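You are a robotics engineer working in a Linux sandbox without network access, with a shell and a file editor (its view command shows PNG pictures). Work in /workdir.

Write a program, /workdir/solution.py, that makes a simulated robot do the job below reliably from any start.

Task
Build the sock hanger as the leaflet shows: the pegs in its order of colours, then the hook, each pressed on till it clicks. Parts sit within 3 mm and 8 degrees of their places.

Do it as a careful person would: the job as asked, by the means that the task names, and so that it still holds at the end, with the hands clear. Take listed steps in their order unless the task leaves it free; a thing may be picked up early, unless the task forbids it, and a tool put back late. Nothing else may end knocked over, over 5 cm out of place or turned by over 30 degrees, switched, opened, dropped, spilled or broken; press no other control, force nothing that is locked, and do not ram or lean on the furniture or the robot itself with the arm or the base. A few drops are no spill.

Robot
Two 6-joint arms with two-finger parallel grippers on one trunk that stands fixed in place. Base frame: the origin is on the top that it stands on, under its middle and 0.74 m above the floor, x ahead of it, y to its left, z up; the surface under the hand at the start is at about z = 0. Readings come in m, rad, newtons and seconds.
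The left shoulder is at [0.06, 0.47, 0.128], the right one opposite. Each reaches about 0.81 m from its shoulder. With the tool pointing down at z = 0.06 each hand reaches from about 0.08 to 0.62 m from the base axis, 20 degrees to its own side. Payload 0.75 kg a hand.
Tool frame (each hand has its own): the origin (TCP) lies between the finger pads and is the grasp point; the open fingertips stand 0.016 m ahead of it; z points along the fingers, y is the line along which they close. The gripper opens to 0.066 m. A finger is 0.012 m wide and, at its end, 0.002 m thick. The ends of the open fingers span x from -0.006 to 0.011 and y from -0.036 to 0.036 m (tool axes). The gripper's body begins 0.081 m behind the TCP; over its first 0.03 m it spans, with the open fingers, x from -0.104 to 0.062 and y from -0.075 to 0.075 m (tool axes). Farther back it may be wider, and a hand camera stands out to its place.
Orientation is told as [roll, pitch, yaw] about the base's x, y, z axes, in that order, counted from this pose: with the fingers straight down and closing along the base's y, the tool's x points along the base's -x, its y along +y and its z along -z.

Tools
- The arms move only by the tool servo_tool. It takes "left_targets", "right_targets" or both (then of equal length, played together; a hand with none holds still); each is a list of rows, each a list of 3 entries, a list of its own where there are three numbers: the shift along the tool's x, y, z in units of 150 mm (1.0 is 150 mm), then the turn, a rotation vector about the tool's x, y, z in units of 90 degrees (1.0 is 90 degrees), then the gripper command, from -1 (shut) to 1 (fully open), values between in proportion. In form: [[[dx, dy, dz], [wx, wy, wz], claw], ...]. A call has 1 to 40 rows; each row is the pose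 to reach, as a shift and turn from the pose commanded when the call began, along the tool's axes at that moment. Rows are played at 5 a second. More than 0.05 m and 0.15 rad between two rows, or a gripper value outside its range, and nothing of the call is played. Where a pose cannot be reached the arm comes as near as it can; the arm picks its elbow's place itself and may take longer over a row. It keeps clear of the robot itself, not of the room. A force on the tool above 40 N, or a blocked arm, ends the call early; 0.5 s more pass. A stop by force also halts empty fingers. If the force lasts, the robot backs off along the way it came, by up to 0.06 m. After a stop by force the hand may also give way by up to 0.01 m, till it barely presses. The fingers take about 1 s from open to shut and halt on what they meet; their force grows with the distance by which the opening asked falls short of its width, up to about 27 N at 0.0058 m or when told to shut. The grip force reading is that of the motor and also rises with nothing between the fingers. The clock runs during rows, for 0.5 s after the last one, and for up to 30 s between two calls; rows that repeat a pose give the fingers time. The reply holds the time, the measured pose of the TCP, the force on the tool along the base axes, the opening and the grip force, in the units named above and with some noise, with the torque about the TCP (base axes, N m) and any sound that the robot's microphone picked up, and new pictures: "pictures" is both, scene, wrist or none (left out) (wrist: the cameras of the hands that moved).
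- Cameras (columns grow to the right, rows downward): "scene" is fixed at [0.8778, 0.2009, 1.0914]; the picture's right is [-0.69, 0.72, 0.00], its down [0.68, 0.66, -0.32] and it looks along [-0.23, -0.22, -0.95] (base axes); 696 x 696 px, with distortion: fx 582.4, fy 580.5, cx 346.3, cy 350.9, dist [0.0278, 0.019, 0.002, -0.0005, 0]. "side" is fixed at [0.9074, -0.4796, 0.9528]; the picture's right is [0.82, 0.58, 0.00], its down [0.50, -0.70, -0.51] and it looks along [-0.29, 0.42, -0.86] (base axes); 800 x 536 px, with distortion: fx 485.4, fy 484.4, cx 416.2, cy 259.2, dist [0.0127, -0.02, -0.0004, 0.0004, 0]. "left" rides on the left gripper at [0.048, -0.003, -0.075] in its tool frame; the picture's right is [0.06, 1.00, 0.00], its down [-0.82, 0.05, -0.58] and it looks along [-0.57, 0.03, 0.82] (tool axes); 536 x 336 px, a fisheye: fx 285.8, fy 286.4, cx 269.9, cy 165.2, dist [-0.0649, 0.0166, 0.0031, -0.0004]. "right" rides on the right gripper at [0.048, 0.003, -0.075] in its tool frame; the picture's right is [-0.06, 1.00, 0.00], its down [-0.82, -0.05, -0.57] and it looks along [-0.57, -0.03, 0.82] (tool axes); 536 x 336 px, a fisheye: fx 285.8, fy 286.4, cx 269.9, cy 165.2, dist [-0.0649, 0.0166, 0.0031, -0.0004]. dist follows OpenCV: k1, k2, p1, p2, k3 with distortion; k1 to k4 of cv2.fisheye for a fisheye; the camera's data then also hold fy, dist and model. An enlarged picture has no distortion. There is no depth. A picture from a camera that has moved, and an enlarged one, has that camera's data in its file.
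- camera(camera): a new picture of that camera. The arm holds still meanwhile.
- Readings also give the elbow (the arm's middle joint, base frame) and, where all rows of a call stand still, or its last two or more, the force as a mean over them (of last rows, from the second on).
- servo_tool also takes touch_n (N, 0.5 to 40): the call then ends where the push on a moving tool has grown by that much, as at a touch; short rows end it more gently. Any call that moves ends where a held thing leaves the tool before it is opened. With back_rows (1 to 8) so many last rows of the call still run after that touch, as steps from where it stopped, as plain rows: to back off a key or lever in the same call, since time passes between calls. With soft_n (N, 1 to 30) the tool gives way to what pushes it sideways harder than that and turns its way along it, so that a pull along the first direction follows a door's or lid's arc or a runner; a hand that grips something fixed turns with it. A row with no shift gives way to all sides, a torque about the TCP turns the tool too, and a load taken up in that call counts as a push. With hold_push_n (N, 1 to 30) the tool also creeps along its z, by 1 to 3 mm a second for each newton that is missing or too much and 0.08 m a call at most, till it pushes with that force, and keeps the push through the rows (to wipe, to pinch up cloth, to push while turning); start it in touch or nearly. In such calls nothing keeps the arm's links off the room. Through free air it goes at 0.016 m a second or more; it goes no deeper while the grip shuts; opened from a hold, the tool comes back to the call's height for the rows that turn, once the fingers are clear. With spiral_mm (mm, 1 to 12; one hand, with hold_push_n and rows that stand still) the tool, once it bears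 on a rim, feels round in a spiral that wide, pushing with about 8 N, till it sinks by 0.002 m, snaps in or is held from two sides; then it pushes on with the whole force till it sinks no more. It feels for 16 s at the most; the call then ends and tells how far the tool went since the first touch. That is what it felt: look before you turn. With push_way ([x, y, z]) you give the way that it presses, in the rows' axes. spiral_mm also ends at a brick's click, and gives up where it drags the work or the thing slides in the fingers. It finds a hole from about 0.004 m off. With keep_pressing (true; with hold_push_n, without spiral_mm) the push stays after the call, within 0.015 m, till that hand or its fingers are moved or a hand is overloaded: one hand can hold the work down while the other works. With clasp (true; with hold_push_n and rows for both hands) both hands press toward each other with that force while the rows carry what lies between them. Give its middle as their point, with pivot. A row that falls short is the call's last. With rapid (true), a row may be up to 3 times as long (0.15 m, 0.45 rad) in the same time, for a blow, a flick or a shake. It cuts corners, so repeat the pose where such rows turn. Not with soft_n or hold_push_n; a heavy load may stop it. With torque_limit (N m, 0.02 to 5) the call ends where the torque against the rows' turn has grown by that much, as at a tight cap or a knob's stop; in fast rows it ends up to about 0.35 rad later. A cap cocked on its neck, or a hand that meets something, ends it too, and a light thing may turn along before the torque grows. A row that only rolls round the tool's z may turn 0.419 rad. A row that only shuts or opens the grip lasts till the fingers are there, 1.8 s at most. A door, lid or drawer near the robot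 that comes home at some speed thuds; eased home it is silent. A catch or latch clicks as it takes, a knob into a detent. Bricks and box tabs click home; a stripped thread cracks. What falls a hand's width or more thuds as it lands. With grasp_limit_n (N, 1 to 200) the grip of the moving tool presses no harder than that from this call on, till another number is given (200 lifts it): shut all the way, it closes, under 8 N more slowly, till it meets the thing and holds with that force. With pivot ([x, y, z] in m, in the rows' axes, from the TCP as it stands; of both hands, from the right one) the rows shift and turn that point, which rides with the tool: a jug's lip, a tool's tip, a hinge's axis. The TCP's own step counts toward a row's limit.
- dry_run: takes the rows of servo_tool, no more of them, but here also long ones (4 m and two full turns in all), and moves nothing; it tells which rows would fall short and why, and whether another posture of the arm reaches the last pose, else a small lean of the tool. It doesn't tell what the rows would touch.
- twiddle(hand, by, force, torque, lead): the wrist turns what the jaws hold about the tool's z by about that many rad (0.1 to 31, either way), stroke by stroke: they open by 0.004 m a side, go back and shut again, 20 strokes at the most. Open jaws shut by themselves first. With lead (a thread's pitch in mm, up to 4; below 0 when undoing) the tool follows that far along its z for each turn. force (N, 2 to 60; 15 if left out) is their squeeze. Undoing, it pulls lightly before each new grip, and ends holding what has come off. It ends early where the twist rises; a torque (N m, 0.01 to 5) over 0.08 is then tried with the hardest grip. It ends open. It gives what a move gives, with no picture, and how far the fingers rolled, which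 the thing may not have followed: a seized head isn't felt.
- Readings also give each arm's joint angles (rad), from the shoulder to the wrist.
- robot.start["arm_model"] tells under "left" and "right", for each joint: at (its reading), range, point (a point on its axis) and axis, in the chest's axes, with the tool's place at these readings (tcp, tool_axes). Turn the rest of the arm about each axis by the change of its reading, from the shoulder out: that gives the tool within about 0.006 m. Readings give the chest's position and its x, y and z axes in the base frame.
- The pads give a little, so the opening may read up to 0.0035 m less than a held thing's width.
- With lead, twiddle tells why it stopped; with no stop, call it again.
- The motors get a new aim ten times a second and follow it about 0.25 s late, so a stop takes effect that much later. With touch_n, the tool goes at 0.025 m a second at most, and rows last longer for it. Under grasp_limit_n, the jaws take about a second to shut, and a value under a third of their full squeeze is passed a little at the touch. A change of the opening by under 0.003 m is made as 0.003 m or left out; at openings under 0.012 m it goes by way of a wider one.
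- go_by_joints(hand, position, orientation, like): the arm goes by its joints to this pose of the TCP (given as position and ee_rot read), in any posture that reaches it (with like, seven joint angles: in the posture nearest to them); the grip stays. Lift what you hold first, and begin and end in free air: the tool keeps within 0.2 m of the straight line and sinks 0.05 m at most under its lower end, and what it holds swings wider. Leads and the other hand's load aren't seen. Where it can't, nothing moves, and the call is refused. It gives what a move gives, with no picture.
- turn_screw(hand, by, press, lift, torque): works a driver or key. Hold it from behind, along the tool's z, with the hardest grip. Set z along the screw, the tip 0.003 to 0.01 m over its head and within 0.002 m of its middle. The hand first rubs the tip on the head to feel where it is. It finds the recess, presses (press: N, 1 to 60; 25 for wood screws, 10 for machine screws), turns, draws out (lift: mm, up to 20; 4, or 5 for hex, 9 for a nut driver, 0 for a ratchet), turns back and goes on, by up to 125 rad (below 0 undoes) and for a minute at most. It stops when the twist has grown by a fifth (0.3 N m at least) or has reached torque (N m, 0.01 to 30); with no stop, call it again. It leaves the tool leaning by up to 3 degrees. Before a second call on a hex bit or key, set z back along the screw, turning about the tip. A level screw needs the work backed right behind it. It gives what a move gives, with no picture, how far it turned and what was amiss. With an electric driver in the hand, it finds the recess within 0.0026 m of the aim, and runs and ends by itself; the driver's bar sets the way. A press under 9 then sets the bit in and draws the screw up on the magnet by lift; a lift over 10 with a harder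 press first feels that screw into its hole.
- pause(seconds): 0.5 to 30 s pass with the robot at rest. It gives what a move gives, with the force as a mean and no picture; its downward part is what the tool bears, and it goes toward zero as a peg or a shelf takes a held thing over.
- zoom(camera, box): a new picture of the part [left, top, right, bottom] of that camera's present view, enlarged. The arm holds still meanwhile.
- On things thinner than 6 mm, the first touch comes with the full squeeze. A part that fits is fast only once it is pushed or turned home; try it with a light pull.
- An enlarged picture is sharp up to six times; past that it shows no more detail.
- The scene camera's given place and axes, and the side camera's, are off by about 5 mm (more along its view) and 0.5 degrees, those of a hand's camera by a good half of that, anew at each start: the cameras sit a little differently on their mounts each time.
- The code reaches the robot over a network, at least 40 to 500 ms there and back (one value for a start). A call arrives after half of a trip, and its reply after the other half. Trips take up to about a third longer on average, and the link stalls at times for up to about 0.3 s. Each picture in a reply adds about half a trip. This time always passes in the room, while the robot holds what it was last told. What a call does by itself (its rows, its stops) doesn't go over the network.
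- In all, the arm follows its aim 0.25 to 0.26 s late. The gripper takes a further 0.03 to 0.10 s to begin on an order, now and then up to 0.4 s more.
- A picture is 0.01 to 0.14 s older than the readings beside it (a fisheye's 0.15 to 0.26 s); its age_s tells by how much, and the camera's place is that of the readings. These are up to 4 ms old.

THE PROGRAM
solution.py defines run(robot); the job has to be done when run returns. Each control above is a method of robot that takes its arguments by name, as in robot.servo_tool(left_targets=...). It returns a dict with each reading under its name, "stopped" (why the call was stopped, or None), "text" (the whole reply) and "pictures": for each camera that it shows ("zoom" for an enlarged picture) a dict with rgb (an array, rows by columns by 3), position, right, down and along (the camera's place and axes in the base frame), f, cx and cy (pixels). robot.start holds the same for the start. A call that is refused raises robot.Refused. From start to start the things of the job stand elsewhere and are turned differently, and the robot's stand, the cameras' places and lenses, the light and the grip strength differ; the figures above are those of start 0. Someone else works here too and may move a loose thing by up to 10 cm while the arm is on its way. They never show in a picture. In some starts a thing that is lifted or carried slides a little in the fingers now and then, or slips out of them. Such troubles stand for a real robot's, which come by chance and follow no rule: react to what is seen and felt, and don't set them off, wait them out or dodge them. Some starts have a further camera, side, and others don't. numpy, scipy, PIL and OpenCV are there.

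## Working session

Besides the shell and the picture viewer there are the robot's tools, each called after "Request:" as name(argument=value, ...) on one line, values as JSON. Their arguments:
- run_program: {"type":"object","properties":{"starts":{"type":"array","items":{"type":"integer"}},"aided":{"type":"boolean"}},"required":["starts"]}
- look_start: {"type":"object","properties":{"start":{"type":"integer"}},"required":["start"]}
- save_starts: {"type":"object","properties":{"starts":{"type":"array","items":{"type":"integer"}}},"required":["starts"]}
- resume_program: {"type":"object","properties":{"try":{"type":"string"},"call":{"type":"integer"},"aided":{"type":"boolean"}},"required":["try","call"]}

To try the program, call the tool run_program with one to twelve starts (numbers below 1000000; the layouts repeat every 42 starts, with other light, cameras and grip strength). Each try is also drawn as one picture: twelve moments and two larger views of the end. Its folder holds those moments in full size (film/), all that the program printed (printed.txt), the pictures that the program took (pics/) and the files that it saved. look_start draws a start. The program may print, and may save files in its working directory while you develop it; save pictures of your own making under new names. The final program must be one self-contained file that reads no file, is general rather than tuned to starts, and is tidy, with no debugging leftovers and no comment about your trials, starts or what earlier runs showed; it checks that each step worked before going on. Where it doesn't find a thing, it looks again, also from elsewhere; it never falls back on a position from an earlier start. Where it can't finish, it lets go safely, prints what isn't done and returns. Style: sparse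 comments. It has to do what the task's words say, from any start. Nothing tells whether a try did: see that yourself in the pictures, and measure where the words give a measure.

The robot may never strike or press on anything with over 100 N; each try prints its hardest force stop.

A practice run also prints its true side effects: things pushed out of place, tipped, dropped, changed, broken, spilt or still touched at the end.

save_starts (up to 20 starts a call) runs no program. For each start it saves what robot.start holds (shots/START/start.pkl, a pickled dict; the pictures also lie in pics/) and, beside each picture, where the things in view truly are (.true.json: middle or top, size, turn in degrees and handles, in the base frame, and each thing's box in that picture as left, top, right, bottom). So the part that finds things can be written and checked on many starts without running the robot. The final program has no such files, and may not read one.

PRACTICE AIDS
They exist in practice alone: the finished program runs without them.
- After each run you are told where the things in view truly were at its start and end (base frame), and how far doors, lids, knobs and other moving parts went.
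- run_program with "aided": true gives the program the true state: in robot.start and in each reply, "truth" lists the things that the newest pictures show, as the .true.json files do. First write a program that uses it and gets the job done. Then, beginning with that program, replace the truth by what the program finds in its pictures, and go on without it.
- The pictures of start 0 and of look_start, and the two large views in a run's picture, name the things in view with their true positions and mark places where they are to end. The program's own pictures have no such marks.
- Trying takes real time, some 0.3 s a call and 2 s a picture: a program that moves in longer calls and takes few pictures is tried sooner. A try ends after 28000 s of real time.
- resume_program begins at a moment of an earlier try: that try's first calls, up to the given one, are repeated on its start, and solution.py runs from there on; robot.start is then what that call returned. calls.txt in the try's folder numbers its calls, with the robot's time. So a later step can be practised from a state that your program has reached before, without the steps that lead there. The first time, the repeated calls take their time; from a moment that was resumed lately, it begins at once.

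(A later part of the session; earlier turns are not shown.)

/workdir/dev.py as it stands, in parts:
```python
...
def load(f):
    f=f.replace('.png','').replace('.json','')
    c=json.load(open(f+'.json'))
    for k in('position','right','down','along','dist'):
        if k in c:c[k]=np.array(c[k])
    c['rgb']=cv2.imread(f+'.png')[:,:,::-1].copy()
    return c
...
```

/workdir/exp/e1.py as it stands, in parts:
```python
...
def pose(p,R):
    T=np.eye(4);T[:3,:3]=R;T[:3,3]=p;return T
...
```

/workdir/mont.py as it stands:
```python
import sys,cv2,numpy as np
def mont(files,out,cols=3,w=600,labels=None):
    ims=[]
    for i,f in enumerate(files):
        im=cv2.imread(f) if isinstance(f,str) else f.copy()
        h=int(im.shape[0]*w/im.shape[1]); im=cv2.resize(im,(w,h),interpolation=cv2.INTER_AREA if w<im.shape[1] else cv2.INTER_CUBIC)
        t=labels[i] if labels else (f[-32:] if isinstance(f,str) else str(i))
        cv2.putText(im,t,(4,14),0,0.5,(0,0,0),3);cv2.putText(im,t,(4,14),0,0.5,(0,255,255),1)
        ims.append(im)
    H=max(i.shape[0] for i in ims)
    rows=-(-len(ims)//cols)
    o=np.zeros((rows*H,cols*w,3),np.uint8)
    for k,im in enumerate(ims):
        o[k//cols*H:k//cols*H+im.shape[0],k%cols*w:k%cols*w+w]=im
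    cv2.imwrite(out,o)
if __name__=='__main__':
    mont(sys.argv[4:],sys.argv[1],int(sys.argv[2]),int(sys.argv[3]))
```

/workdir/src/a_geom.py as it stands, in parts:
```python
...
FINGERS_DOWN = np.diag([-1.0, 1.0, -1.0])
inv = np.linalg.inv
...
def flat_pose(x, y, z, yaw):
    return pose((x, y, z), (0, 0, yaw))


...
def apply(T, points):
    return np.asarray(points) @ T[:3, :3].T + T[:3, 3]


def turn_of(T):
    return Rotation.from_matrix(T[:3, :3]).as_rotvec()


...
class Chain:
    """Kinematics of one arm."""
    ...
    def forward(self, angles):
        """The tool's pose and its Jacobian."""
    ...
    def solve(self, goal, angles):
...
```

```bash
cd /workdir; cat > src/b_track.py <<'E'


# ---------------------------------------------------------------- fitting shapes to pictures

class Solid:
    """A convex body between two outlines; level is how strongly it shows in its cue map."""

    def __init__(self, low, high, level=1.0, weight=1.0):
        low, high = np.array(low, float) * MM, np.array(high, float) * MM
        self.corners = np.vstack([low, high])
        self.planes = np.unique(np.round(ConvexHull(self.corners).equations, 7), axis=0)
        self.edges = [*zip(low, np.roll(low, 1, 0)), *zip(high, np.roll(high, 1, 0)), *zip(low, high)]
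        self.level, self.weight = level, weight


class Shape:
    """Several solids, with sample points along their edges."""

    def __init__(self, solids, spacing=1.0):
        self.solids = solids
        self.planes = np.zeros((len(solids), max(len(s.planes) for s in solids), 4), np.float32)
        self.planes[..., 3] = -1
        points, ways, weights = [], [], []
        for planes, solid in zip(self.planes, solids):
            planes[:len(solid.planes)] = solid.planes
            for a, b in solid.edges if solid.weight else []:
                count = int(norm(b - a) / (spacing * MM) * solid.weight)
                for share in (np.arange(count) + 1) / (count + 1):
                    points.append(a + share * (b - a))
                    ways.append((b - a) / norm(b - a))
                    weights.append(solid.weight)
        self.points, self.ways, self.weights = np.array(points), np.array(ways), np.array(weights)
        self.levels = np.array([s.level for s in solids] + [0.0])
        self.corners = np.vstack([s.corners for s in solids])

    def cast(self, T, origin, rays):
        """For each ray the distance, the solid (-1: none) and the normal of the face that it hits."""
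        planes = self.planes
        start = planes[..., :3] @ apply(inv(T), origin).astype(np.float32) + planes[..., 3]
        slope = planes[..., :3] @ (rays @ T[:3, :3]).T.astype(np.float32)
        slope[abs(slope) < 1e-9] = 1e-9
        cross = -start[..., None] / slope
        entries = np.where(slope < 0, cross, -np.inf)
        entry = entries.max(1)
        entry[(entry > np.where(slope > 0, cross, np.inf).min(1)) | (entry < 0)] = np.inf
        solid, each = entry.argmin(0), np.arange(len(rays))
        distance = entry[solid, each]
        normal = planes[solid, entries[solid, :, each].argmax(1), :3]
        missed = np.isinf(distance)
        return distance, np.where(missed, -1, solid), normal * ~missed[:, None]


class View:
    """A picture with its camera."""

    def __init__(self, picture, T=None):
        self.rgb = picture["rgb"].astype(np.float32)
        self.size = np.array(self.rgb.shape[1::-1])
        self.focal = np.array([picture["f"], picture.get("fy", picture["f"])])
        self.centre = np.array([picture["cx"], picture["cy"]]) - PIX
        self.model, self.dist = picture.get("model"), picture.get("dist")
        if T is None:
            axes = np.array([picture["right"], picture["down"], picture["along"]]).T
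            T = pose(picture["position"], Rotation.from_matrix(axes).as_rotvec())
        self.T = T

    def bend(self, angle):
        return angle * np.polyval(np.r_[self.dist[::-1], 1], angle ** 2)

    def project(self, points):
        x, y, z = np.moveaxis((points - self.T[:3, 3]) @ self.T[:3, :3], -1, 0)
        if self.model == "fisheye":
            r = np.hypot(x, y) + 1e-12
            scale = self.bend(np.minimum(np.arctan2(r, z), 1.5)) / r
        else:
            scale = 1 / np.maximum(z, 1e-4)
        x, y = x * scale, y * scale
        if self.model == "radial":
            k1, k2, p1, p2, k3 = self.dist
            r2 = np.minimum(x * x + y * y, 1.5)
            gain = 1 + r2 * (k1 + r2 * (k2 + r2 * k3))
            x, y = (x * gain + 2 * p1 * x * y + p2 * (r2 + 2 * x * x),
                    y * gain + 2 * p2 * x * y + p1 * (r2 + 2 * y * y))
        return np.stack([x, y], -1) * self.focal + self.centre

    def shows(self, pixels, margin=2):
        inside = ((pixels > margin) & (pixels < self.size - 1 - margin)).all(-1)
        if self.model == "fisheye":
            inside &= norm((pixels - self.centre) / self.focal, axis=-1) < 0.95
        return inside


def sample(image, pixels):
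    pixels = pixels.astype(np.float32)
    return cv2.remap(image, pixels[..., 0], pixels[..., 1], cv2.INTER_LINEAR, borderMode=cv2.BORDER_REPLICATE)


def blur(image, sigma):
    return cv2.GaussianBlur(image, (0, 0), sigma)


class Outline:
    """The edge points of a shape that a view shows; step is the rise of the cue across each."""

    def __init__(self, shape, T, view, covers=(), most=1200):
        origin = view.T[:3, 3]
        points = apply(T, shape.points)
        index = np.flatnonzero(view.shows(view.project(points)))
        index = index[::len(index) // (2 * most) + 1]
        points = points[index]
        distance = norm(points - origin, axis=1)
        rays = (points - origin) / distance[:, None]
        across = np.cross(rays, shape.ways[index] @ T[:3, :3].T)
        keep = norm(across, axis=1) > 0.25
        across /= norm(across, axis=1, keepdims=True) + 1e-9
        (d0, s0, n0), (d1, s1, n1) = (shape.cast(T, origin, rays + across * (side / distance[:, None]))
                                      for side in (-0.05 * MM, 0.05 * MM))
        d0, d1 = np.minimum(d0, 9), np.minimum(d1, 9)
        keep &= abs(np.minimum(d0, d1) - distance) < 0.6 * MM
        keep &= ((n0 * n1).sum(1) < 0.6) | (abs(d0 - d1) > 2 * MM)
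        for (cover, place), side in itertools.product(covers, (-0.6 * MM, 0.6 * MM)):
            wide = rays + across * (side / distance[:, None])
            keep &= cover.cast(place, origin, wide)[0] > distance - 0.5 * MM
        self.view, self.index = view, index[keep]
        self.points, self.weights = shape.points[self.index], shape.weights[self.index]
        self.pixels = view.project(points[keep])
        normals = view.project((points + across * 0.1 * MM)[keep]) - self.pixels
        self.scale = norm(normals, axis=1) / (0.1 * MM)
        self.normals = normals / norm(normals, axis=1, keepdims=True)
        self.step = (shape.levels[s1] - shape.levels[s0])[keep]

    def offsets(self, T):
        return ((self.view.project(apply(T, self.points)) - self.pixels) * self.normals).sum(1)

    def find_edges(self, image, reach, signed):
        """Notes the three clearest edges within reach (pixels) of each point."""
        pitch = max(0.5, reach / 12)
        steps = np.arange(-reach - 2 * pitch, reach + 2.01 * pitch, pitch)
        line = self.pixels[:, None] + steps[None, :, None] * self.normals[:, None]
        along = self.normals[:, None, ::-1] * (1, -1) * max(1.0, pitch)
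        profile = sum(sample(image, line + k * along) for k in (-1, 0, 1)) / 3
        slope = profile[:, 2:] - profile[:, :-2]
        slope = slope * np.where(abs(self.step) > 0.5, self.step, 0)[:, None] if signed else norm(slope, axis=2)
        before, here, after = slope[:, :-2], slope[:, 1:-1], slope[:, 2:]
        peaks = np.where((here > before) & (here >= after), here, 0).clip(0)
        places = steps[2:-2] + pitch * (after - before) / np.maximum(4 * here - 2 * before - 2 * after, 1e-6)
        best = np.argsort(-peaks, 1)[:, :3]
        peaks = np.take_along_axis(peaks, best, 1)
        self.found = np.take_along_axis(places, best, 1).clip(-2 * reach, 2 * reach)
        clear = 0.06 if signed else 5.0
        self.clarity = peaks ** 2 / (peaks ** 2 + clear ** 2) * np.sqrt(peaks / (peaks[:, :1] + 1e-9))

    def match(self, T, width):
        """Each point's distance from its likeliest edge, and how well that fits."""
        gaps = self.found - self.offsets(T)[:, None]
        fits = self.clarity / (1 + (gaps / width) ** 2) ** 2
        best = fits.argmax(1)[:, None]
        return np.take_along_axis(gaps, best, 1)[:, 0], np.take_along_axis(fits, best, 1)[:, 0]


class Fit:
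    """The pose of a shape in one or more views, within a spread about a guess."""

    def __init__(self, shape, guess, views, cue, spread, covers=(), pivot=(0, 0, 0)):
        self.shape, self.views, self.covers = shape, views, covers
        self.cues = [cue(view) for view in views]
        self.base, self.back = guess @ pose(pivot), inv(pose(pivot))
        self.spread = np.array(spread) * np.repeat([MM, DEG], 3)
        self.x = np.zeros(6)
        self.quality = 0.0

    def at(self, x):
        return self.base @ pose(x[:3], x[3:]) @ self.back

    @property
    def T(self):
        return self.at(self.x)

    def outlines(self, most):
        pairs = [(Outline(self.shape, self.T, view, self.covers, most), cue)
                 for view, cue in zip(self.views, self.cues)]
        return [pair for pair in pairs if len(pair[0].points) > 12]

    def search(self, reach, turn, pitch):
        """Tries all shifts and turns in the shape's plane."""
        shifts = np.arange(-reach, reach + pitch / 2, pitch)
        shifts = np.array([(x, y, 0) for x in shifts for y in shifts])
        best = (0, self.x)
        for outline, cue in self.outlines(300)[:1]:
            cue = blur(cue, max(0.6, 0.5 * pitch * np.median(outline.scale)))
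            used = abs(outline.step) > 0.5
            across = (outline.normals * (outline.scale * pitch * np.sign(outline.step))[:, None])[used]
            for angle in np.linspace(-turn, turn, 2 * int(turn / (2.5 * DEG)) + 1) if used.any() else []:
                x = self.x + [0, 0, 0, 0, 0, angle]
                points = apply(self.at(x), outline.points[used])
                pixels = outline.view.project(points + (shifts @ self.base[:3, :3].T)[:, None])
                rise = sample(cue, pixels + across) - sample(cue, pixels - across)
                score = (np.tanh(3 * rise) * outline.view.shows(pixels)).mean(1)
                if score.max() > best[0]:
                    best = (score.max(), x + np.r_[shifts[score.argmax()], 0, 0, 0])
        self.x = best[1]
        return self

    def refine(self, reaches=(4, 2, 1)):
        """Closes in on the cue's edges within these reaches (mm), then on all edges of the picture."""
        for reach in [*reaches, 0, 0]:
            pairs = self.outlines(400 if reach else 1000)
            for outline, cue in pairs:
                outline.reach = max(2.0, (reach or 0.45) * MM * np.median(outline.scale))
                image = blur(cue, max(0.7, outline.reach / 10)) if reach else blur(outline.view.rgb, 0.7)
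                outline.find_edges(image, outline.reach, signed=bool(reach))
            self.last = [outline for outline, _ in pairs]
            for share in (0.9, 0.6, 0.45, 0.35):
                self.adjust(share)
        fits = [o.match(self.T, 0.6 * o.reach)[1][abs(o.step) > 0.5] for o in self.last]
        self.quality = sum(f.sum() for f in fits) / (sum(map(len, fits)) + 10)
        return self

    def adjust(self, share):
        normal, pull = np.diag(self.spread ** -2.0), -self.x / self.spread ** 2
        T = self.T
        nudged = [self.at(self.x + 1e-5 * way) for way in np.eye(6)]
        for outline in self.last:
            width = share * outline.reach
            gaps, fits = outline.match(T, width)
            jacobian = (np.array([outline.offsets(N) for N in nudged]) - outline.offsets(T)) / 1e-5
            weighted = jacobian * fits * outline.weights / (2 * width) ** 2
            normal, pull = normal + weighted @ jacobian.T, pull + weighted @ gaps
        self.x = self.x + np.linalg.solve(normal, pull)
E
cat > devlib.py <<'E'
import glob,pickle,time,os
from dev import load,truth,mont
PIX=0.5
for f in sorted(glob.glob('src/*.py')): exec(compile(open(f).read(),f,'exec'))
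np.set_printoptions(precision=2,suppress=True,linewidth=200)
def rd(r,h):
    T=np.eye(4);T[:3,3]=r[h+'_position'];T[:3,:3]=Rotation.from_euler('xyz',r[h+'_ee_rot']).as_matrix()@FINGERS_DOWN;return T
def six(T): return np.r_[T[:3,3]/MM,Rotation.from_matrix(T[:3,:3]).as_euler('xyz',degrees=True)]
def draw(view,items,k=2,covers=()):
    im=cv2.resize(view.rgb[:,:,::-1].astype(np.uint8),None,fx=k,fy=k,interpolation=cv2.INTER_CUBIC)
    for shape,T in items:
        o=Outline(shape,T,view,covers,3000)
        for p,s in zip(o.pixels,o.step):
            q=np.round((p+.5)*k-.5).astype(int);cv2.circle(im,(int(q[0]),int(q[1])),1 if k>2 else 0,(255,0,255) if abs(s)>.5 else (255,255,0),-1)
    return im
E
cat > exp/dims.py <<'E'
from devlib import *
def prism(o,z0,z1,**k): return Solid([(*p,z0) for p in o],[(*p,z1) for p in o],**k)
def rect(x0,x1,y0,y1): return [(x0,y0),(x1,y0),(x1,y1),(x0,y1)]
def stud(x,y,a,b,z0,z1,c,ch):
    lo=rect(x-a,x+a,y-b,y+b);hi=rect(x-a+c,x+a-c,y-b+c,y+b-c)
    return [prism(lo,z0,z1-ch,level=0.2,weight=1),Solid([(*p,z1-ch) for p in lo],[(*p,z1) for p in hi],level=0.2,weight=1)]
FP=dict(pl=5,top=17,c=1.2,ch=2.5,a=6,b=4,hb=6,front=13,r0=-15,r1=-23,rh=11,hx=-63,he=-79,hw=17.5,sh=9,s0=-66,s1=-56,e0=-20,e1=-10.5,end=168)
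def frame(p):
    w=dict(weight=.4)
    S=[prism(rect(p['r0']-1,p['front'],-p['end'],p['end']),0.5,p['pl'],**w),prism(rect(p['r1'],p['r0'],-p['end'],p['end']),0.5,p['rh'],**w),prism(rect(p['he'],-20,-p['hw'],p['hw']),0.5,p['pl'],**w)]
    for s in(-1,1): S.append(prism([(p['s0'],17*s),(p['s1'],17*s),(p['e1']+(p['s1']-p['e1'])*.2,(160-143*.2)*s),(p['e0'],160*s)],0.5,p['sh'],**w))
    for k in range(-3,4): S+=stud(0,50*k,p['a'],p['b'],p['pl'],p['top'],p['c'],p['ch'])
    S+=stud(p['hx'],0,p['a'],p['hb'],p['pl'],p['top'],p['c'],p['ch'])
    return S
def white(view):
    g=view.rgb.min(2);return g/np.percentile(g,98)*1.5
def bundle(make,P,fits,spacing,iters=3,fixed=()):
    keys=[k for k in P if k not in fixed]
    for it in range(iters):
        sol=make(P);sh=Shape(sol,spacing)
        def pts(Q):
            out=[]
            for s0,s in zip(sol,make(Q)):
                for (a0,b0),(a,b) in zip(s0.edges,s.edges):
                    n=int(norm(b0-a0)/(spacing*MM)*s0.weight)
                    out+=[a+t*(b-a) for t in (np.arange(n)+1)/(n+1)]
            return np.array(out)
        dP=[(pts({**P,k:P[k]+.01})-sh.points)/.01 for k in keys]
        n=len(keys);N=np.zeros((n+6*len(fits),)*2);g=np.zeros(len(N));N[:n,:n]=np.eye(n)/1.0**2
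        for i,f in enumerate(fits):
            f.shape=sh;f.refine((1.5,1) if it<2 else ())
            sl=slice(n+6*i,n+6*i+6);N[sl,sl]+=np.diag(f.spread**-2.);g[sl]-=f.x/f.spread**2
            for o,cue in zip(f.last,f.cues):
                if it<2: o.reach*=2;o.find_edges(blur(o.view.rgb,.7),o.reach,False)
                gaps,w=o.match(f.T,.5*o.reach);J=np.zeros((len(N),len(gaps)));b=o.offsets(f.T)
                J[sl]=[(o.offsets(f.at(f.x+1e-5*e))-b)/1e-5 for e in np.eye(6)]
                p0=o.points
                for j in range(n): o.points=p0+dP[j][o.index]*.01;J[j]=(o.offsets(f.T)-b)/.01
                o.points=p0;W=J*w/o.reach**2;N+=W@J.T;g+=W@gaps
        d=np.linalg.solve(N,g)
        for j,k in enumerate(keys):P[k]+=d[j]
        for i,f in enumerate(fits): f.x=f.x+d[n+6*i:n+6*i+6]
    sd=np.sqrt(np.diag(inv(N)))
    print(', '.join(f'{k}={P[k]:.2f}({sd[j]:.2f})' for j,k in enumerate(keys)));print(np.array([f.quality for f in fits]))
    return Shape(make(P),spacing)
if __name__=='__main__':
    sh=Shape(frame(FP),1.0);G=flat_pose(.475,.004,0,14*DEG)@pose((.033,0,0))
    d='runs/006_start0/pics/';e='runs/005_start0/pics/'
    fits=[]
    for fs in([d+'004_right',d+'005_zoom'],[d+'080_left',d+'081_zoom'],[d+'083_left',d+'085_zoom'],[d+'087_left',d+'088_zoom'],[d+'089_left',d+'090_zoom'],[e+'003_zoom',e+'004_zoom'],[e+'009_zoom',e+'010_zoom']):
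        t=time.time();f=Fit(sh,G,[View(load(x)) for x in fs],white,(15,15,8,4,4,4) if d in fs[0] else (15,15,3,.5,.5,1)).search(.024,5*DEG,.003).refine();fits.append(f);print(f.x/np.repeat([MM,DEG],3),f.quality,time.time()-t)
    sh=bundle(frame,FP,fits,1.0,8)
    for f in fits:print(f.x/np.repeat([MM,DEG],3))
    mont([draw(v,[(sh,f.T)],3)[:1200] for f in (fits[0],fits[1],fits[4]) for v in f.views],'v/a.jpg',2,1000)
E
PYTHONPATH=. python3 exp/dims.py; cat runs/006_start0/pics/005_zoom.json
```

```text
{"position": [0.4489, -0.0513, 0.0978], "right": [-0.189, 0.9819, 0.0134], "down": [0.5713, 0.0989, 0.8148], "along": [0.7987, 0.1616, -0.5797], "f": 685.5, "cx": 267.5, "cy": 383.4, "age_s": 0.222}Traceback (most recent call last):
  File "/workdir/exp/dims.py", line 1, in <module>
    from devlib import *
  File "/workdir/devlib.py", line 2, in <module>
    from dev import load,truth,mont
  File "/workdir/dev.py", line 1, in <module>
    import json,cv2,numpy as np,glob,pickle
ModuleNotFoundError: No module named 'cv2'
```

View /workdir/v/a.jpg

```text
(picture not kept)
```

```bash
cd /workdir; cat > py <<'E'
#!/bin/sh
PYTHONPATH=$PYTHONPATH:/workdir:/workdir/exp exec python3 "$@"
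E
chmod +x py; for p in 0.5 0.0; do sed -i "s/^PIX=.*/PIX=$p/" devlib.py; ./py exp/dims.py | cut -c1-600; done
```

```text
[  6.95 -12.17  -0.95   2.61   4.47  -4.9 ] 0.5725156180447699 0.138045072555542
[-6.44 -1.52  5.33 -0.84  1.06 -2.92] 0.5233706489486806 0.14442181587219238
[-5.65 -1.03  3.93 -0.29  1.49 -2.88] 0.6152014257230309 0.1334669589996338
[-4.   -0.96  3.27  0.23  1.82 -2.79] 0.6004565226652111 0.13129472732543945
[-1.77 -3.57  3.43  0.28  1.14 -2.91] 0.40356255380566575 0.13728737831115723
[ 1.82  9.78  3.34  0.08 -0.01 -0.79] 0.5640033914608573 0.21830463409423828
[ 1.51  8.9   0.96  0.38  0.02 -0.39] 0.529145226248451 0.1924426555633545
pl=4.12(0.12), top=16.51(0.11), c=1.13(0.03), ch=1.57(0.11), a=5.89(0.03), b=3.88(0.02), hb=5.86(0.04), front=12.62(0.06), r0=-16.16(0.04), r1=-23.74(0.05), rh=10.50(0.11), hx=-62.06(0.10), he=-79.51(0.14), hw=17.72(0.06), sh=8.90(0.20), s0=-66.68(0.20), s1=-56.02(0.17), e0=-20.49(0.24), e1=-10.31(0.32), end=167.71(0.13)
[0.69 0.64 0.73 0.72 0.44 0.7  0.7 ]
[  7.45 -12.24  -0.56   2.54   3.44  -4.9 ]
[-6.   -1.53  5.73 -0.67 -0.36 -2.82]
[-5.18 -1.1   4.45 -0.33 -0.22 -2.89]
[-3.54 -1.01  3.79  0.17  0.29 -2.84]
[-2.01 -3.61  4.55  0.25  0.15 -2.87]
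[ 1.96  9.77  3.35  0.31  0.11 -0.86]
[ 1.95  8.23  2.41  0.39  0.02 -0.39]
[  6.85 -12.27  -1.12   2.5    4.78  -5.  ] 0.6015111334271969 0.12901639938354492
[-6.94 -1.66  5.57 -0.93  1.24 -3.05] 0.5140439842541992 0.1313953399658203
[-6.01 -1.17  4.08 -0.42  1.54 -3.02] 0.5988706073856238 0.12426400184631348
[-4.2  -1.09  3.26  0.11  1.83 -2.94] 0.5860348911725866 0.12118268013000488
[-1.88 -3.75  3.32  0.23  1.24 -2.99] 0.40406273546747445 0.1315906047821045
[ 1.53  9.55  2.76 -0.06  0.02 -0.74] 0.5295401448493872 0.17726850509643555
[ 1.24  9.18  0.67  0.45 -0.01 -0.4 ] 0.5054077461956521 0.1762833595275879
pl=4.10(0.11), top=16.44(0.11), c=1.12(0.03), ch=1.57(0.11), a=5.89(0.03), b=3.86(0.02), hb=5.85(0.04), front=12.65(0.06), r0=-16.14(0.05), r1=-23.74(0.05), rh=10.45(0.11), hx=-62.05(0.10), he=-79.47(0.14), hw=17.71(0.06), sh=8.64(0.20), s0=-66.37(0.21), s1=-56.00(0.17), e0=-20.41(0.24), e1=-10.09(0.32), end=167.68(0.13)
[0.7  0.63 0.71 0.71 0.43 0.66 0.67]
[  7.4  -12.37  -0.73   2.42   3.61  -5.  ]
[-6.5  -1.65  5.99 -0.69 -0.06 -2.93]
[-5.56 -1.24  4.64 -0.46 -0.07 -3.02]
[-3.77 -1.13  3.83  0.05  0.39 -2.99]
[-2.19 -3.76  4.52  0.24  0.27 -2.92]
[ 1.87  9.6   3.35  0.24  0.13 -0.85]
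[ 1.79  8.27  2.6   0.38  0.   -0.39]
```

View /workdir/v/a.jpg

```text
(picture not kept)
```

```bash
cd /workdir; ./py - <<'E'
import re
s=open('exp/dims.py').read()
s=re.sub(r"FP=dict.*","FP=dict(pl=4.5,top=17,c=1.2,ch=2,a=6,b=4,hb=6,front=12.7,r0=-16.1,r1=-23.8,rh=10.8,hx=-62,he=-79.6,hw=17.7,sh=8,s0=-66.5,s1=-57,e0=163,e1=130,end=167.7)",s)
s=s.replace("(p['e1']+(p['s1']-p['e1'])*.2,(160-143*.2)*s),(p['e0'],160*s)","(-23,p['e1']*s),(-23,p['e0']*s)")
s=s.replace("    mont([draw","""    for f in fits[:5]:
        r=[Fit(sh,f.T,[v],white,(5,5,5,3,3,3)).refine(()).T for v in f.views]
        v=f.views[0];P=apply(f.T,[(0,y,.012) for y in np.arange(-.15,.16,.05)]);k=np.argmin(abs(v.project(P)[:,0]-270));p=(0,k*.05-.15,.012)
        print(v.project(apply(r[0],p))-v.project(apply(r[1],p)),six(inv(r[0]@pose(p))@r[1]@pose(p)))
    pickle.dump((FP,fits[0].T),open('exp/fp.pkl','wb'))
    if 0:mont([draw""")
open('exp/dims.py','w').write(s)
E
for p in 0.5 0.0; do sed -i "s/^PIX=.*/PIX=$p/" devlib.py; ./py exp/dims.py | sed -n '8,9p;17,30p'; done
cat > exp/dims2.py <<'E'
from dims import *
import sys
def socket(a,b,ia,ib,h): return [prism(rect(-a,-ia,-b,b),0,h),prism(rect(ia,a,-b,b),0,h),prism(rect(-ia,ia,-b,-ib),0,h),prism(rect(-ia,ia,ib,b),0,h)]
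PP=dict(a=10.4,b=8.4,ia=6.4,ib=4.4,h=12,z0=.3,z1=11.6,w=8.2,x1=35,x2=53,w2=6.8,w3=3.2,v=4.3,xv=31)
def peg(p):
    S=socket(p['a'],p['b'],p['ia'],p['ib'],p['h'])
    for s in(-1,1): S.append(prism([(p['a'],s*p['v']),(p['a'],s*p['w']),(p['x1'],s*p['w']),(p['x2'],s*p['w2']),(64,s*p['w3']),(64,0),(p['xv'],0)],p['z0'],p['z1'],weight=.6))
    return S
def hue(h0):
    def cue(view):
        h,s,v=cv2.split(cv2.cvtColor(blur(view.rgb,.6)+10,cv2.COLOR_RGB2HSV))
        return np.clip((s-.2)/.3,0,1)*np.exp(-(((h-h0+180)%360-180)/20)**2)
    return cue
HP=dict(b=11.4,ia=6.4,ib=6.4,h=14)
def hook(p): return socket(11.4,p['b'],p['ia'],p['ib'],p['h'])
def dark(view): return -np.log(view.rgb.max(2)+15)
d='runs/006_start0/pics/';e='runs/005_start0/pics/'
if __name__=='__main__':
  red=flat_pose(.504,-.274,.004,-12*DEG)@pose((-.0268,0,0));org=flat_pose(.56,.389,.004,16*DEG)@pose((-.0268,0,0));hk=flat_pose(.45,.357,.003,16*DEG)@pose((.034,0,0))
  ims=[]
  for make,P,sets in((peg,PP,[([d+'054_right',d+'056_zoom'],red,hue(0)),([e+'005_zoom'],red,hue(0)),([e+'011_zoom'],red,hue(0)),([e+'006_zoom'],org,hue(28)),([e+'012_zoom'],org,hue(28)),([d+'074_left',d+'075_zoom'],org,hue(28))]),
     (hook,HP,[([d+'074_left',d+'075_zoom'],hk,dark),([e+'007_zoom'],hk,dark),([e+'013_zoom'],hk,dark)])):
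    sh=Shape(make(P),.5);fits=[]
    for fs,G,cue in sets:
        f=Fit(sh,G,[View(load(x)) for x in fs],cue,(15,15,8,4,4,4) if d in fs[0] else (15,15,1,.5,.5,1)).search(.02,5*DEG,.002).refine((3,1.5,1));fits.append(f)
    sh=bundle(make,P,fits,.5,8)
    for f in fits:print(f.x/np.repeat([MM,DEG],3))
  FP,T0=pickle.load(open('exp/fp.pkl','rb'));sh=Shape(frame(FP));L=pickle.load(open('runs/006_start0/log.pkl','rb'))
  for tag,h,r in L:
    if tag[:2]=='ax':
        f=Fit(sh,T0,[View(r['pictures'][h])],white,(15,15,8,4,4,4)).refine();S=pose((0,-.05,0))
        a=six(inv(f.T@S)@rd(r,h)@pose((0,0,.01),(0,np.pi,0)));b=six(inv(T0@S)@rd(r,h)@pose((0,0,.01),(0,np.pi,0)))
        print('%-7s'%tag,a,a-b)
E
./py exp/dims2.py
```

```text
pl=4.14(0.11), top=16.56(0.10), c=1.13(0.03), ch=1.56(0.11), a=5.89(0.03), b=3.88(0.02), hb=5.87(0.04), front=12.60(0.06), r0=-16.17(0.04), r1=-23.76(0.05), rh=10.51(0.10), hx=-62.06(0.09), he=-79.58(0.14), hw=17.71(0.05), sh=8.83(0.11), s0=-67.51(0.11), s1=-57.75(0.10), e0=163.97(0.30), e1=132.06(0.31), end=167.72(0.13)
[0.76 0.76 0.78 0.75 0.59 0.84 0.85]
[-0.19  0.25] [ 0.06  0.05 -0.21  0.17  0.2   0.07]
[-0.16 -0.33] [-0.09  0.05  0.49  0.06  0.56 -0.08]
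[-0.4  -0.01] [-0.15  0.14  0.24  0.04  0.52 -0.12]
[-0.17 -0.04] [-0.01  0.06  0.03  0.    0.52 -0.04]
[ 0.04 -0.08] [-0.45 -0.04  0.35 -0.01  0.33 -0.03]
pl=4.10(0.10), top=16.46(0.10), c=1.13(0.03), ch=1.51(0.11), a=5.88(0.03), b=3.87(0.02), hb=5.85(0.04), front=12.63(0.06), r0=-16.15(0.04), r1=-23.77(0.05), rh=10.41(0.11), hx=-62.01(0.09), he=-79.53(0.14), hw=17.71(0.05), sh=8.74(0.11), s0=-67.46(0.11), s1=-57.69(0.10), e0=164.19(0.31), e1=132.17(0.32), end=167.74(0.13)
[0.77 0.76 0.77 0.74 0.58 0.8  0.8 ]
[-0.5 -0.1] [ 0.13  0.19 -0.09  0.15  0.21  0.09]
[-0.45 -0.6 ] [ 0.06  0.18  0.41  0.11  0.37 -0.01]
[-0.69 -0.32] [-0.13  0.26  0.4  -0.01  0.54 -0.1 ]
[-0.49 -0.4 ] [-0.1   0.18  0.33  0.12  0.64  0.13]
[-0.28 -0.41] [-0.41  0.14  0.51  0.01  0.27  0.02]
a=10.47(0.03), b=8.45(0.02), ia=6.35(0.03), ib=4.33(0.03), h=13.02(0.08), z0=0.18(0.13), z1=11.71(0.11), w=8.36(0.03), x1=33.84(0.72), x2=52.11(0.42), w2=7.16(0.08), w3=3.53(0.07), v=4.64(0.07), xv=34.25(0.48)
[0.64 0.85 0.75 0.78 0.88 0.72]
[ 3.94 -9.54 -2.86  1.12  2.84 -5.72]
[-6.57  8.14 -0.22  0.11  0.15 -0.36]
[-3.56  7.93 -0.47  0.27 -0.17  0.03]
[ 3.37  9.41  0.89  0.11  0.28 -0.65]
[ 0.66 11.41  0.33  0.17  0.01 -0.07]
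[ 0.36 -3.03  3.4  -0.41 -0.76 -3.04]
b=11.55(0.05), ia=6.38(0.05), ib=6.36(0.06), h=13.01(0.11)
[0.41 0.37 0.8 ]
[-3.25  0.3   2.61 -0.26 -1.66 -3.18]
[ 8.28  5.65  0.08  0.05  0.09 -0.38]
[ 1.11 12.74  0.47  0.05 -0.04 -0.21]
ax0 1   [ -4.66  13.62  35.46  -3.15 -22.84   6.23] [ 0.1   0.14 -0.06 -0.05  0.25 -0.01]
ax0 1   [ -3.56  14.97  40.57  -2.89 -23.17   5.96] [ 0.4   0.1   0.02 -0.09  0.16 -0.05]
ax0 1   [ -2.62  15.65  43.98  -2.77 -23.55   6.07] [ 0.54 -0.45  0.   -0.12  0.06 -0.08]
ax0 1   [ -1.84  16.04  46.97  -2.63 -23.56   6.03] [ 0.6  -0.77  0.06 -0.1   0.16 -0.13]
ax0 -1  [ -1.81  16.14  46.94  -2.64 -23.6    6.03] [ 0.62 -0.67  0.03 -0.11  0.18 -0.13]
ax0 -1  [ -2.59  15.6   44.42  -2.79 -23.52   6.17] [ 0.41 -0.5  -0.06 -0.14  0.09 -0.09]
ax0 -1  [ -3.5   14.82  40.67  -2.94 -23.11   6.31] [ 0.34 -0.35 -0.07 -0.11  0.15 -0.05]
ax0 -1  [ -4.45  14.27  38.42  -3.02 -22.99   6.21] [ 0.19  0.07  0.01 -0.08  0.21 -0.04]
ax0 -1  [ -5.37  13.65  35.96  -3.   -22.87   6.11] [ 0.15  0.23 -0.01 -0.02  0.17 -0.01]
ax0 -1  [ -6.88  14.61  36.81  -3.05 -22.81   6.23] [ 0.39  0.48  0.38 -0.06  0.22 -0.01]
ax0 1   [ -6.97  14.69  37.01  -3.07 -22.89   6.23] [ 0.29  0.35  0.28 -0.09  0.15 -0.  ]
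ax0 1   [ -6.82  15.02  38.21  -3.06 -22.91   6.11] [ 0.25  0.17  0.08 -0.07  0.19 -0.01]
ax1 1   [ -6.19  15.18  40.69  -3.03 -23.16   6.08] [ 0.46  0.    0.13 -0.1   0.16 -0.05]
ax1 1   [ -4.91  16.31  45.6   -2.67 -23.44   5.82] [ 0.6  -0.4   0.1  -0.1   0.19 -0.09]
ax1 1   [ -4.12  17.04  47.97  -2.64 -23.66   5.7 ] [ 0.91 -0.39  0.15 -0.13  0.14 -0.11]
ax1 1   [ -3.55  18.84  50.97  -2.56 -24.02   5.74] [ 1.12 -0.67  0.39 -0.15  0.   -0.14]
ax1 -1  [ -3.32  19.23  50.88  -2.43 -24.02   5.72] [ 1.28 -0.6   0.29 -0.13  0.12 -0.16]
ax1 -1  [ -3.22  19.47  49.51  -2.49 -24.05   5.81] [ 1.27 -0.4   0.42 -0.19  0.08 -0.13]
ax1 -1  [ -4.89  18.53  44.64  -2.67 -23.73   6.09] [ 0.92 -0.16  0.23 -0.13  0.06 -0.07]
ax1 -1  [ -5.39  18.    42.27  -2.81 -23.35   6.13] [ 0.78 -0.14  0.19 -0.1   0.14 -0.07]
ax1 -1  [ -7.33  17.25  36.99  -3.   -22.89   6.32] [ 0.28  0.61  0.28 -0.06  0.19 -0.03]
ax1 -1  [ -7.88  16.32  35.59  -3.03 -22.67   6.41] [ 0.37  0.54  0.5  -0.03  0.3  -0.  ]
ax1 1   [ -8.08  16.14  35.68  -3.04 -22.78   6.42] [ 0.32  0.53  0.28 -0.04  0.19  0.02]
ax1 1   [ -8.17  16.16  37.43  -3.06 -22.76   6.33] [ 0.24  0.39  0.04 -0.07  0.21 -0.02]
ax2 1   [ -7.96  16.47  39.75  -3.08 -22.92   6.32] [ 0.21  0.28  0.25 -0.08  0.17 -0.03]
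ax2 1   [ -7.89  16.4   40.09  -3.07 -22.91   6.32] [ 0.32  0.29  0.29 -0.07  0.18 -0.03]
ax2 1   [ -8.21  16.16  40.55  -3.17 -22.91   6.23] [ 0.08  0.12 -0.35 -0.12  0.18 -0.01]
ax2 1   [ -7.68  16.27  42.92  -3.15 -22.91   6.17] [ 0.62  0.08  0.22 -0.1   0.18 -0.06]
ax2 -1  [ -7.08  16.73  45.23  -3.03 -23.22   6.06] [ 0.65  0.04  0.49 -0.1   0.1  -0.07]
ax2 -1  [ -7.08  16.87  45.6   -2.94 -23.18   6.05] [ 0.65  0.05  0.46 -0.13  0.14 -0.08]
ax2 -1  [ -6.16  17.47  45.41  -2.8  -23.36   6.04] [ 0.86  0.02  0.15 -0.09  0.14 -0.1 ]
ax2 -1  [ -5.67  18.04  45.72  -2.62 -23.62   6.06] [ 0.83  0.02  0.23 -0.09  0.11 -0.09]
ax2 -1  [ -5.29  18.29  45.84  -2.67 -23.7    6.08] [ 0.87  0.01  0.23 -0.13  0.09 -0.08]
ax2 -1  [ -6.03  17.76  43.01  -2.69 -23.71   6.22] [ 0.73 -0.02  0.33 -0.14  0.01 -0.05]
ax2 1   [ -6.01  17.7   43.03  -2.67 -23.67   6.23] [ 0.74 -0.08  0.35 -0.13  0.05 -0.05]
ax2 1   [ -6.52  17.44  42.97  -2.81 -23.43   6.2 ] [ 0.72  0.12  0.41 -0.09  0.12 -0.06]
```

```bash
cd /workdir; sed -i 's/ - PIX/ - 0.5/' src/b_track.py; cat > exp/dims3.py <<'E'
from dims2 import *
GP=dict(x0=-6,x1=6,t=2,g=0,bx0=-9,bx1=12,by=20,bg=0.5,mx=6)
def fingers(p,w):
    S=[]
    for s in(-1,1):
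        y=lambda v:s*(w/2+v)
        S.append(Solid([(p['x0'],y(p['g']),16),(p['x1'],y(p['g']),16),(p['x1'],y(p['t']),16),(p['x0'],y(p['t']),16)],[(p['bx0'],y(p['bg']),-14),(p['bx1'],y(p['bg']),-14),(p['bx1'],y(p['by']),-14),(p['bx0'],y(p['by']),-14)]))
    return S
L=pickle.load(open('runs/006_start0/log.pkl','rb'))
s=pickle.load(open('shots/0/start.pkl','rb'))
for h in('left','right'):print(np.round(inv(rd(s,h))@View(s['pictures'][h]).T,4).tolist())
def pts(n,h,w,U):
    v=View(load(d+n),inv(rd(s,h))@View(s['pictures'][h]).T)
    for u,sg,z in U:
        r=v.T[:3,:3]@np.r_[(np.array(u)-.5-v.centre)/v.focal,1];o=v.T[:3,3]
        t=(sg*w/2-o[1])/r[1] if z is None else (z*MM-o[2])/r[2]
        p=(o+t*r)/MM;p[1]=abs(p[1])-w*500;print(n,u,p)
k=536/910
pts('005_zoom','right',.036,[((np.array(u)-(910,0))*k,sg,z) for u,sg,z in[((1102,460),-1,None),((1123,558),-1,None),((1097,678),-1,None),((1514,434),1,None),((1511,537),1,None),((1548,678),1,None),((1102,460),-1,16),((1123,558),-1,16),((1514,434),1,16),((1511,537),1,16),((1087,460),-1,16),((1530,433),1,16),((910,535),-1,-6),((1820,540),1,-14)]])
ims=[]
for n in('056_zoom','059_zoom','063_zoom'): ims.append(np.clip((cv2.imread(d+n+'.png')/255.)**.6*255,0,255).astype(np.uint8))
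mont(ims,'v/a.jpg',3,536)
E
./py exp/dims3.py
```

```text
[[0.0609, -0.8175, -0.5727, 0.047], [0.9981, 0.0503, 0.0344, -0.0031], [0.0007, -0.5737, 0.819, -0.0753], [0.0, 0.0, 0.0, 1.0]]
[[-0.0597, -0.8177, -0.5726, 0.0472], [0.9982, -0.0487, -0.0346, 0.0027], [0.0004, -0.5736, 0.8191, -0.0754], [0.0, 0.0, 0.0, 1.0]]
005_zoom [113.09 270.95] [12.16  0.   -0.12]
005_zoom [125.46 328.67] [4.   0.   0.08]
005_zoom [110.15 399.35] [  1.97   0.   -12.34]
005_zoom [355.76 255.63] [-16.22   0.    61.86]
005_zoom [354.  316.3] [-32.23   0.    63.62]
005_zoom [375.79 399.35] [-28.05  -0.    25.48]
005_zoom [113.09 270.95] [ 4.66  4.44 16.  ]
005_zoom [125.46 328.67] [-5.11  4.37 16.  ]
005_zoom [355.76 255.63] [ 4.97 -5.1  16.  ]
005_zoom [354.  316.3] [-5.02 -5.23 16.  ]
005_zoom [104.25 270.95] [ 4.73  5.73 16.  ]
005_zoom [365.19 255.04] [ 4.98 -3.75 16.  ]
005_zoom [  0.   315.12] [10.14 12.48 -6.  ]
005_zoom [536.   318.07] [ 10.8  10.1 -14. ]
```

View /workdir/v/a.jpg

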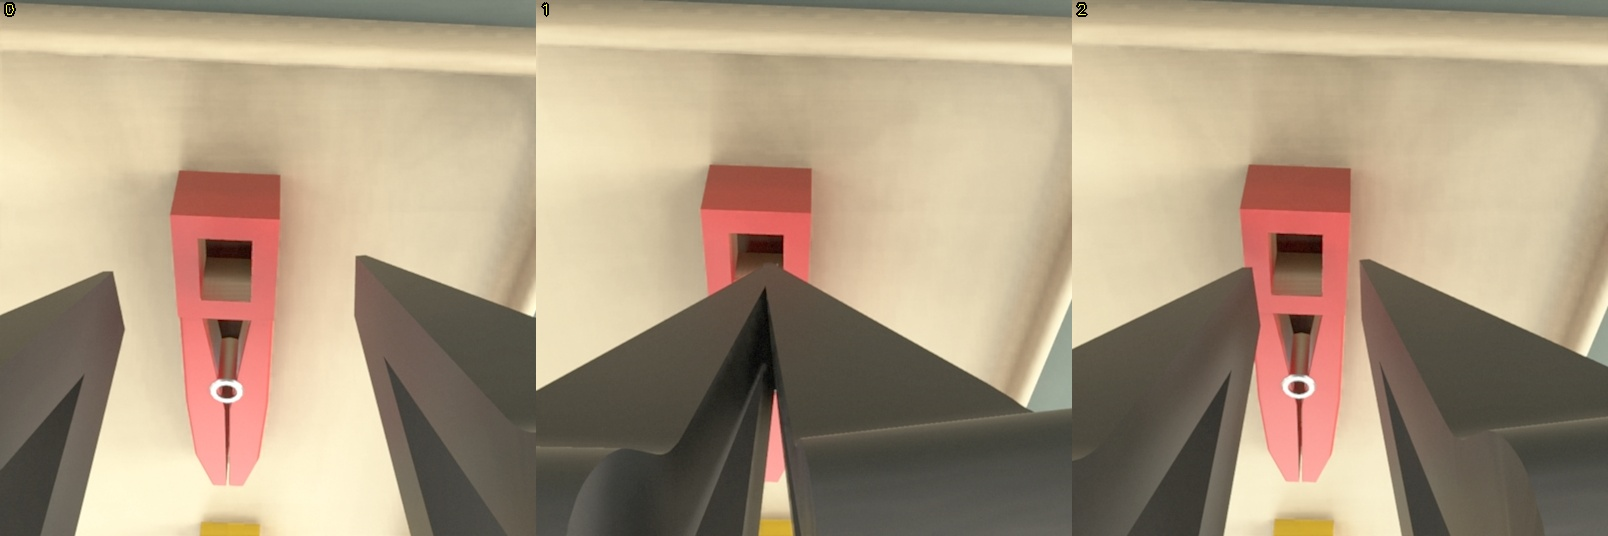

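```bash
cd /workdir; cat > exp/dims3.py <<'E'
from dims2 import *
GP=dict(x0=-5,x1=5,t=1.3,g=0,bx0=-7,bx1=12,by=16,bg=1,z=16,ix=12)
def fingers(p,w=66):
    S=[]
    for s in(-1,1):
        y=lambda v:s*(w/2+v);z=p['z']
        S.append(Solid([(p['x0'],y(p['g']),z),(p['x1'],y(p['g']),z),(p['x1'],y(p['t']),z),(p['x0'],y(p['t']),z)],[(p['bx0'],y(p['bg']),-14),(p['bx1'],y(p['bg']),-14),(p['bx1'],y(p['by']),-14),(p['bx0'],y(p['by']),-14)]))
        del S[-1].edges[4:8]
    return S
fits=[];sh=Shape(fingers(GP),.5)
for n in range(46):
    s=pickle.load(open(f'shots/{n}/start.pkl','rb'))
    for h in('left','right'):
        v=View(s['pictures'][h]);v.T=inv(rd(s,h))@v.T
        fits.append(Fit(sh,np.eye(4),[v],dark,(3,3,4,.4,.4,.4)).search(.009,0,.001).refine((3,2,1)))
sh=bundle(fingers,GP,fits,.5,6,fixed=('ix',))
X=np.array([f.x/np.repeat([MM,DEG],3) for f in fits]);print(X.mean(0),X.std(0),abs(X).max(0));print(X[:2])
s=pickle.load(open(f'shots/0/start.pkl','rb'));M=inv(rd(s,'right'))@View(s['pictures']['right']).T
for n,w in(('005_zoom',36),('056_zoom',36),('054_right',36),('063_zoom',16.1),('061_right',16.1)):
    f=Fit(Shape(fingers(GP,w),.5),fits[1].T,[View(load(d+n),M)],dark,(3,3,4,.04,.04,.04)).refine((2,1));print(n,six(f.T),f.quality)
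E
./py exp/dims3.py
```

```text
x0=-1.02(0.39), x1=9.33(0.34), t=0.02(0.26), g=-0.00(0.24), bx0=-9.35(0.48), bx1=15.15(0.29), by=13.08(0.55), bg=1.76(0.26), z=15.29(0.61)
[0.91 0.9  0.89 0.87 0.89 0.93 0.91 0.9  0.82 0.9  0.87 0.68 0.91 0.94 0.93 0.91 0.88 0.93 0.9  0.88 0.91 0.9  0.86 0.93 0.71 0.92 0.91 0.91 0.88 0.91 0.88 0.88 0.87 0.9  0.84 0.94 0.9  0.89 0.87
 0.9  0.91 0.87 0.88 0.88 0.89 0.89 0.92 0.84 0.91 0.9  0.91 0.91 0.91 0.92 0.91 0.91 0.92 0.92 0.89 0.9  0.91 0.89 0.89 0.94 0.91 0.92 0.89 0.89 0.91 0.9  0.83 0.91 0.92 0.89 0.92 0.87 0.91 0.88
 0.92 0.74 0.91 0.92 0.9  0.73 0.9  0.89 0.87 0.88 0.88 0.91 0.92 0.92]
[ 0.06 -0.29 -0.14  0.02  0.   -0.05] [2.18 1.83 2.4  0.14 0.12 0.27] [6.21 4.86 6.21 0.38 0.32 1.04]
[[-1.47  1.13 -1.48 -0.16 -0.17  0.14]
 [-4.79 -4.86  2.25  0.38  0.04 -0.29]]
005_zoom [-4.81 -4.79  2.66  0.39  0.04 -0.31] 0.7805678482724966
056_zoom [-4.74 -4.78  2.47  0.39  0.04 -0.3 ] 0.7901414925912814
054_right [-4.5  -4.79  1.87  0.38  0.04 -0.3 ] 0.8476511851422028
063_zoom [-4.21 -4.51  1.37  0.38  0.04 -0.29] 0.7736901071001008
061_right [-3.74 -4.5   0.26  0.38  0.04 -0.29] 0.7990815744147575
```

```bash
cd /workdir; sed -i "s/^GP=.*/GP=dict(x0=-1.3,x1=8.6,t=1.3,g=0.1,bx0=-9.3,bx1=15,by=13.5,bg=1.7,z=16,ix=12)/; s/fixed=('ix',)/fixed=('ix','z','t')/" exp/dims3.py; ./py exp/dims3.py | sed -n '1p;5,12p'
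cat > exp/e2.py <<'E'

import pickle
LOG=[]
class A:
    def __init__(s,robot,h):
        s.robot=robot;s.h=h;s.r=robot.start;s.g=1;s.ch=Chain(robot.start,h)
    def T(s):
        T=np.eye(4);T[:3,3]=s.r[s.h+'_position'];T[:3,:3]=Rotation.from_euler('xyz',s.r[s.h+'_ee_rot']).as_matrix()@FINGERS_DOWN;return T
    def q(s): return np.array(s.r[s.h+'_joint angles'])[s.ch.used]
    def log(s,tag): LOG.append((tag,s.h,s.qc.copy(),s.r))
    def anchor(s,T):
        s.r=s.robot.go_by_joints(hand=s.h,position=T[:3,3].tolist(),orientation=Rotation.from_matrix(T[:3,:3]@FINGERS_DOWN).as_euler('xyz').tolist(),like=s.r[s.h+'_joint angles'])
        s.qc=s.ch.solve(T,s.q());s.log('anchor');print(s.r['text'][:200])
    def goq(s,q,tag,n=None,hold=1,**k):
        n=n or int(abs(q-s.qc).max()/0.05)+1
        B=inv(s.ch.forward(s.qc)[0]);rows=[]
        for i in range(1,n+1+hold):
            D=B@s.ch.forward(s.qc+(q-s.qc)*min(i,n)/n)[0];rows.append([list(D[:3,3]/.15),list(turn_of(D)/np.pi*2),s.g])
        s.r=s.robot.servo_tool(**{s.h+'_targets':rows},**k);s.qc=q.copy();s.log(tag)
    def go(s,T,tag='go',**k): s.goq(s.ch.solve(T,s.qc),tag,**k)
def tool(p,yaw,lean):
    T=pose(p);T[:3,:3]=Rotation.from_euler('ZY',[yaw,-lean],degrees=True).as_matrix()@FINGERS_DOWN;return T
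def run(robot):
    L=A(robot,'left');R=A(robot,'right')
    L.anchor(tool([0.4,0.5,0.25],0,0));R.anchor(tool([0.4,-0.4,0.25],0,0))
    b=np.array([.008,.022,.014,.008,.007,.009])
    for a,sg in((R,-1),(L,1)):
        a.g=-1
        for p,le in(([.45,sg*.4,.08],0),([.57,sg*.1,.07],15)):
            a.go(tool(p,0,le));q0=a.qc.copy()
            for k in(-2,0,1,1.25,1.5,0,-1,-1.25,-1.5,1,1.5):
                a.goq(q0+k*b,f'play {k}',n=2)
            a.goq(a.qc,'wait',n=10)
        a.go(tool([.59,sg*.12,.04],0,15),pictures='wrist');a.go(tool([.59,sg*.12,.016],0,15),n=6,pictures='wrist');q0=a.qc.copy()
        J=a.ch.forward(a.q())[1];K=np.array([43,265,227,30,37,10.4])
        for F in(4,8,12,16,20,10,0):
            a.goq(q0-J[2]*F/K,f'F {F}',n=4,hold=3,pictures='wrist')
            if a.r['stopped'] or a.r[a.h+'_force'][2]>26:break
        a.go(tool([.57,sg*.1,.07],0,15));a.go(tool([.45,sg*.5,.15],0,0));a.anchor(tool([.45,sg*.5,.15],0,0))
    pickle.dump(LOG,open('log.pkl','wb'))
E
cat src/a_geom.py exp/e2.py > solution.py
cat > exp/an2.py <<'E'
from devlib import *
import sys
np.set_printoptions(formatter={'float':lambda x:'%5.1f'%x})
d=sys.argv[1];s=pickle.load(open('shots/%s/start.pkl'%d.split('start')[1],'rb'));ch={h:Chain(s,h) for h in('left','right')}
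for tag,h,qc,r in pickle.load(open(d+'/log.pkl','rb')):
    if h not in sys.argv[2:]:continue
    q=np.array(r[h+'_joint angles'])[ch[h].used];T,J=ch[h].forward(q)
    print(h[0],'%-10s'%tag,(qc-q)*1000,np.array(r[h+'_force']),*((T[:3,3]*1000,-J[:3].T@r[h+'_force']) if tag[0] in 'Fg' else ()),r['stopped'] or '')
print((T[:3,3]-r[h+'_position'])*1000)
E
```

```text
x0=-1.86(0.29), x1=8.50(0.27), g=0.49(0.09), bx0=-10.45(0.44), bx1=14.68(0.28), by=13.76(0.46), bg=2.35(0.22)
[ 0.   -0.23  0.92  0.01  0.   -0.02] [2.31 1.87 2.43 0.12 0.12 0.19] [6.24 4.97 6.95 0.39 0.32 0.43]
[[-1.39  1.19 -0.88 -0.17 -0.18  0.13]
 [-4.78 -4.97  2.86  0.39 -0.02 -0.28]]
005_zoom [-5.28 -4.94  4.21  0.4  -0.03 -0.29] 0.7885992025328128
056_zoom [-5.21 -4.93  3.97  0.39 -0.03 -0.28] 0.7926690403907933
054_right [-4.94 -4.96  3.34  0.39 -0.03 -0.28] 0.854663625708279
063_zoom [-5.5  -4.84  4.56  0.38 -0.03 -0.27] 0.7681475097835181
061_right [-4.98 -4.8   3.33  0.38 -0.03 -0.27] 0.8220647025546164
```

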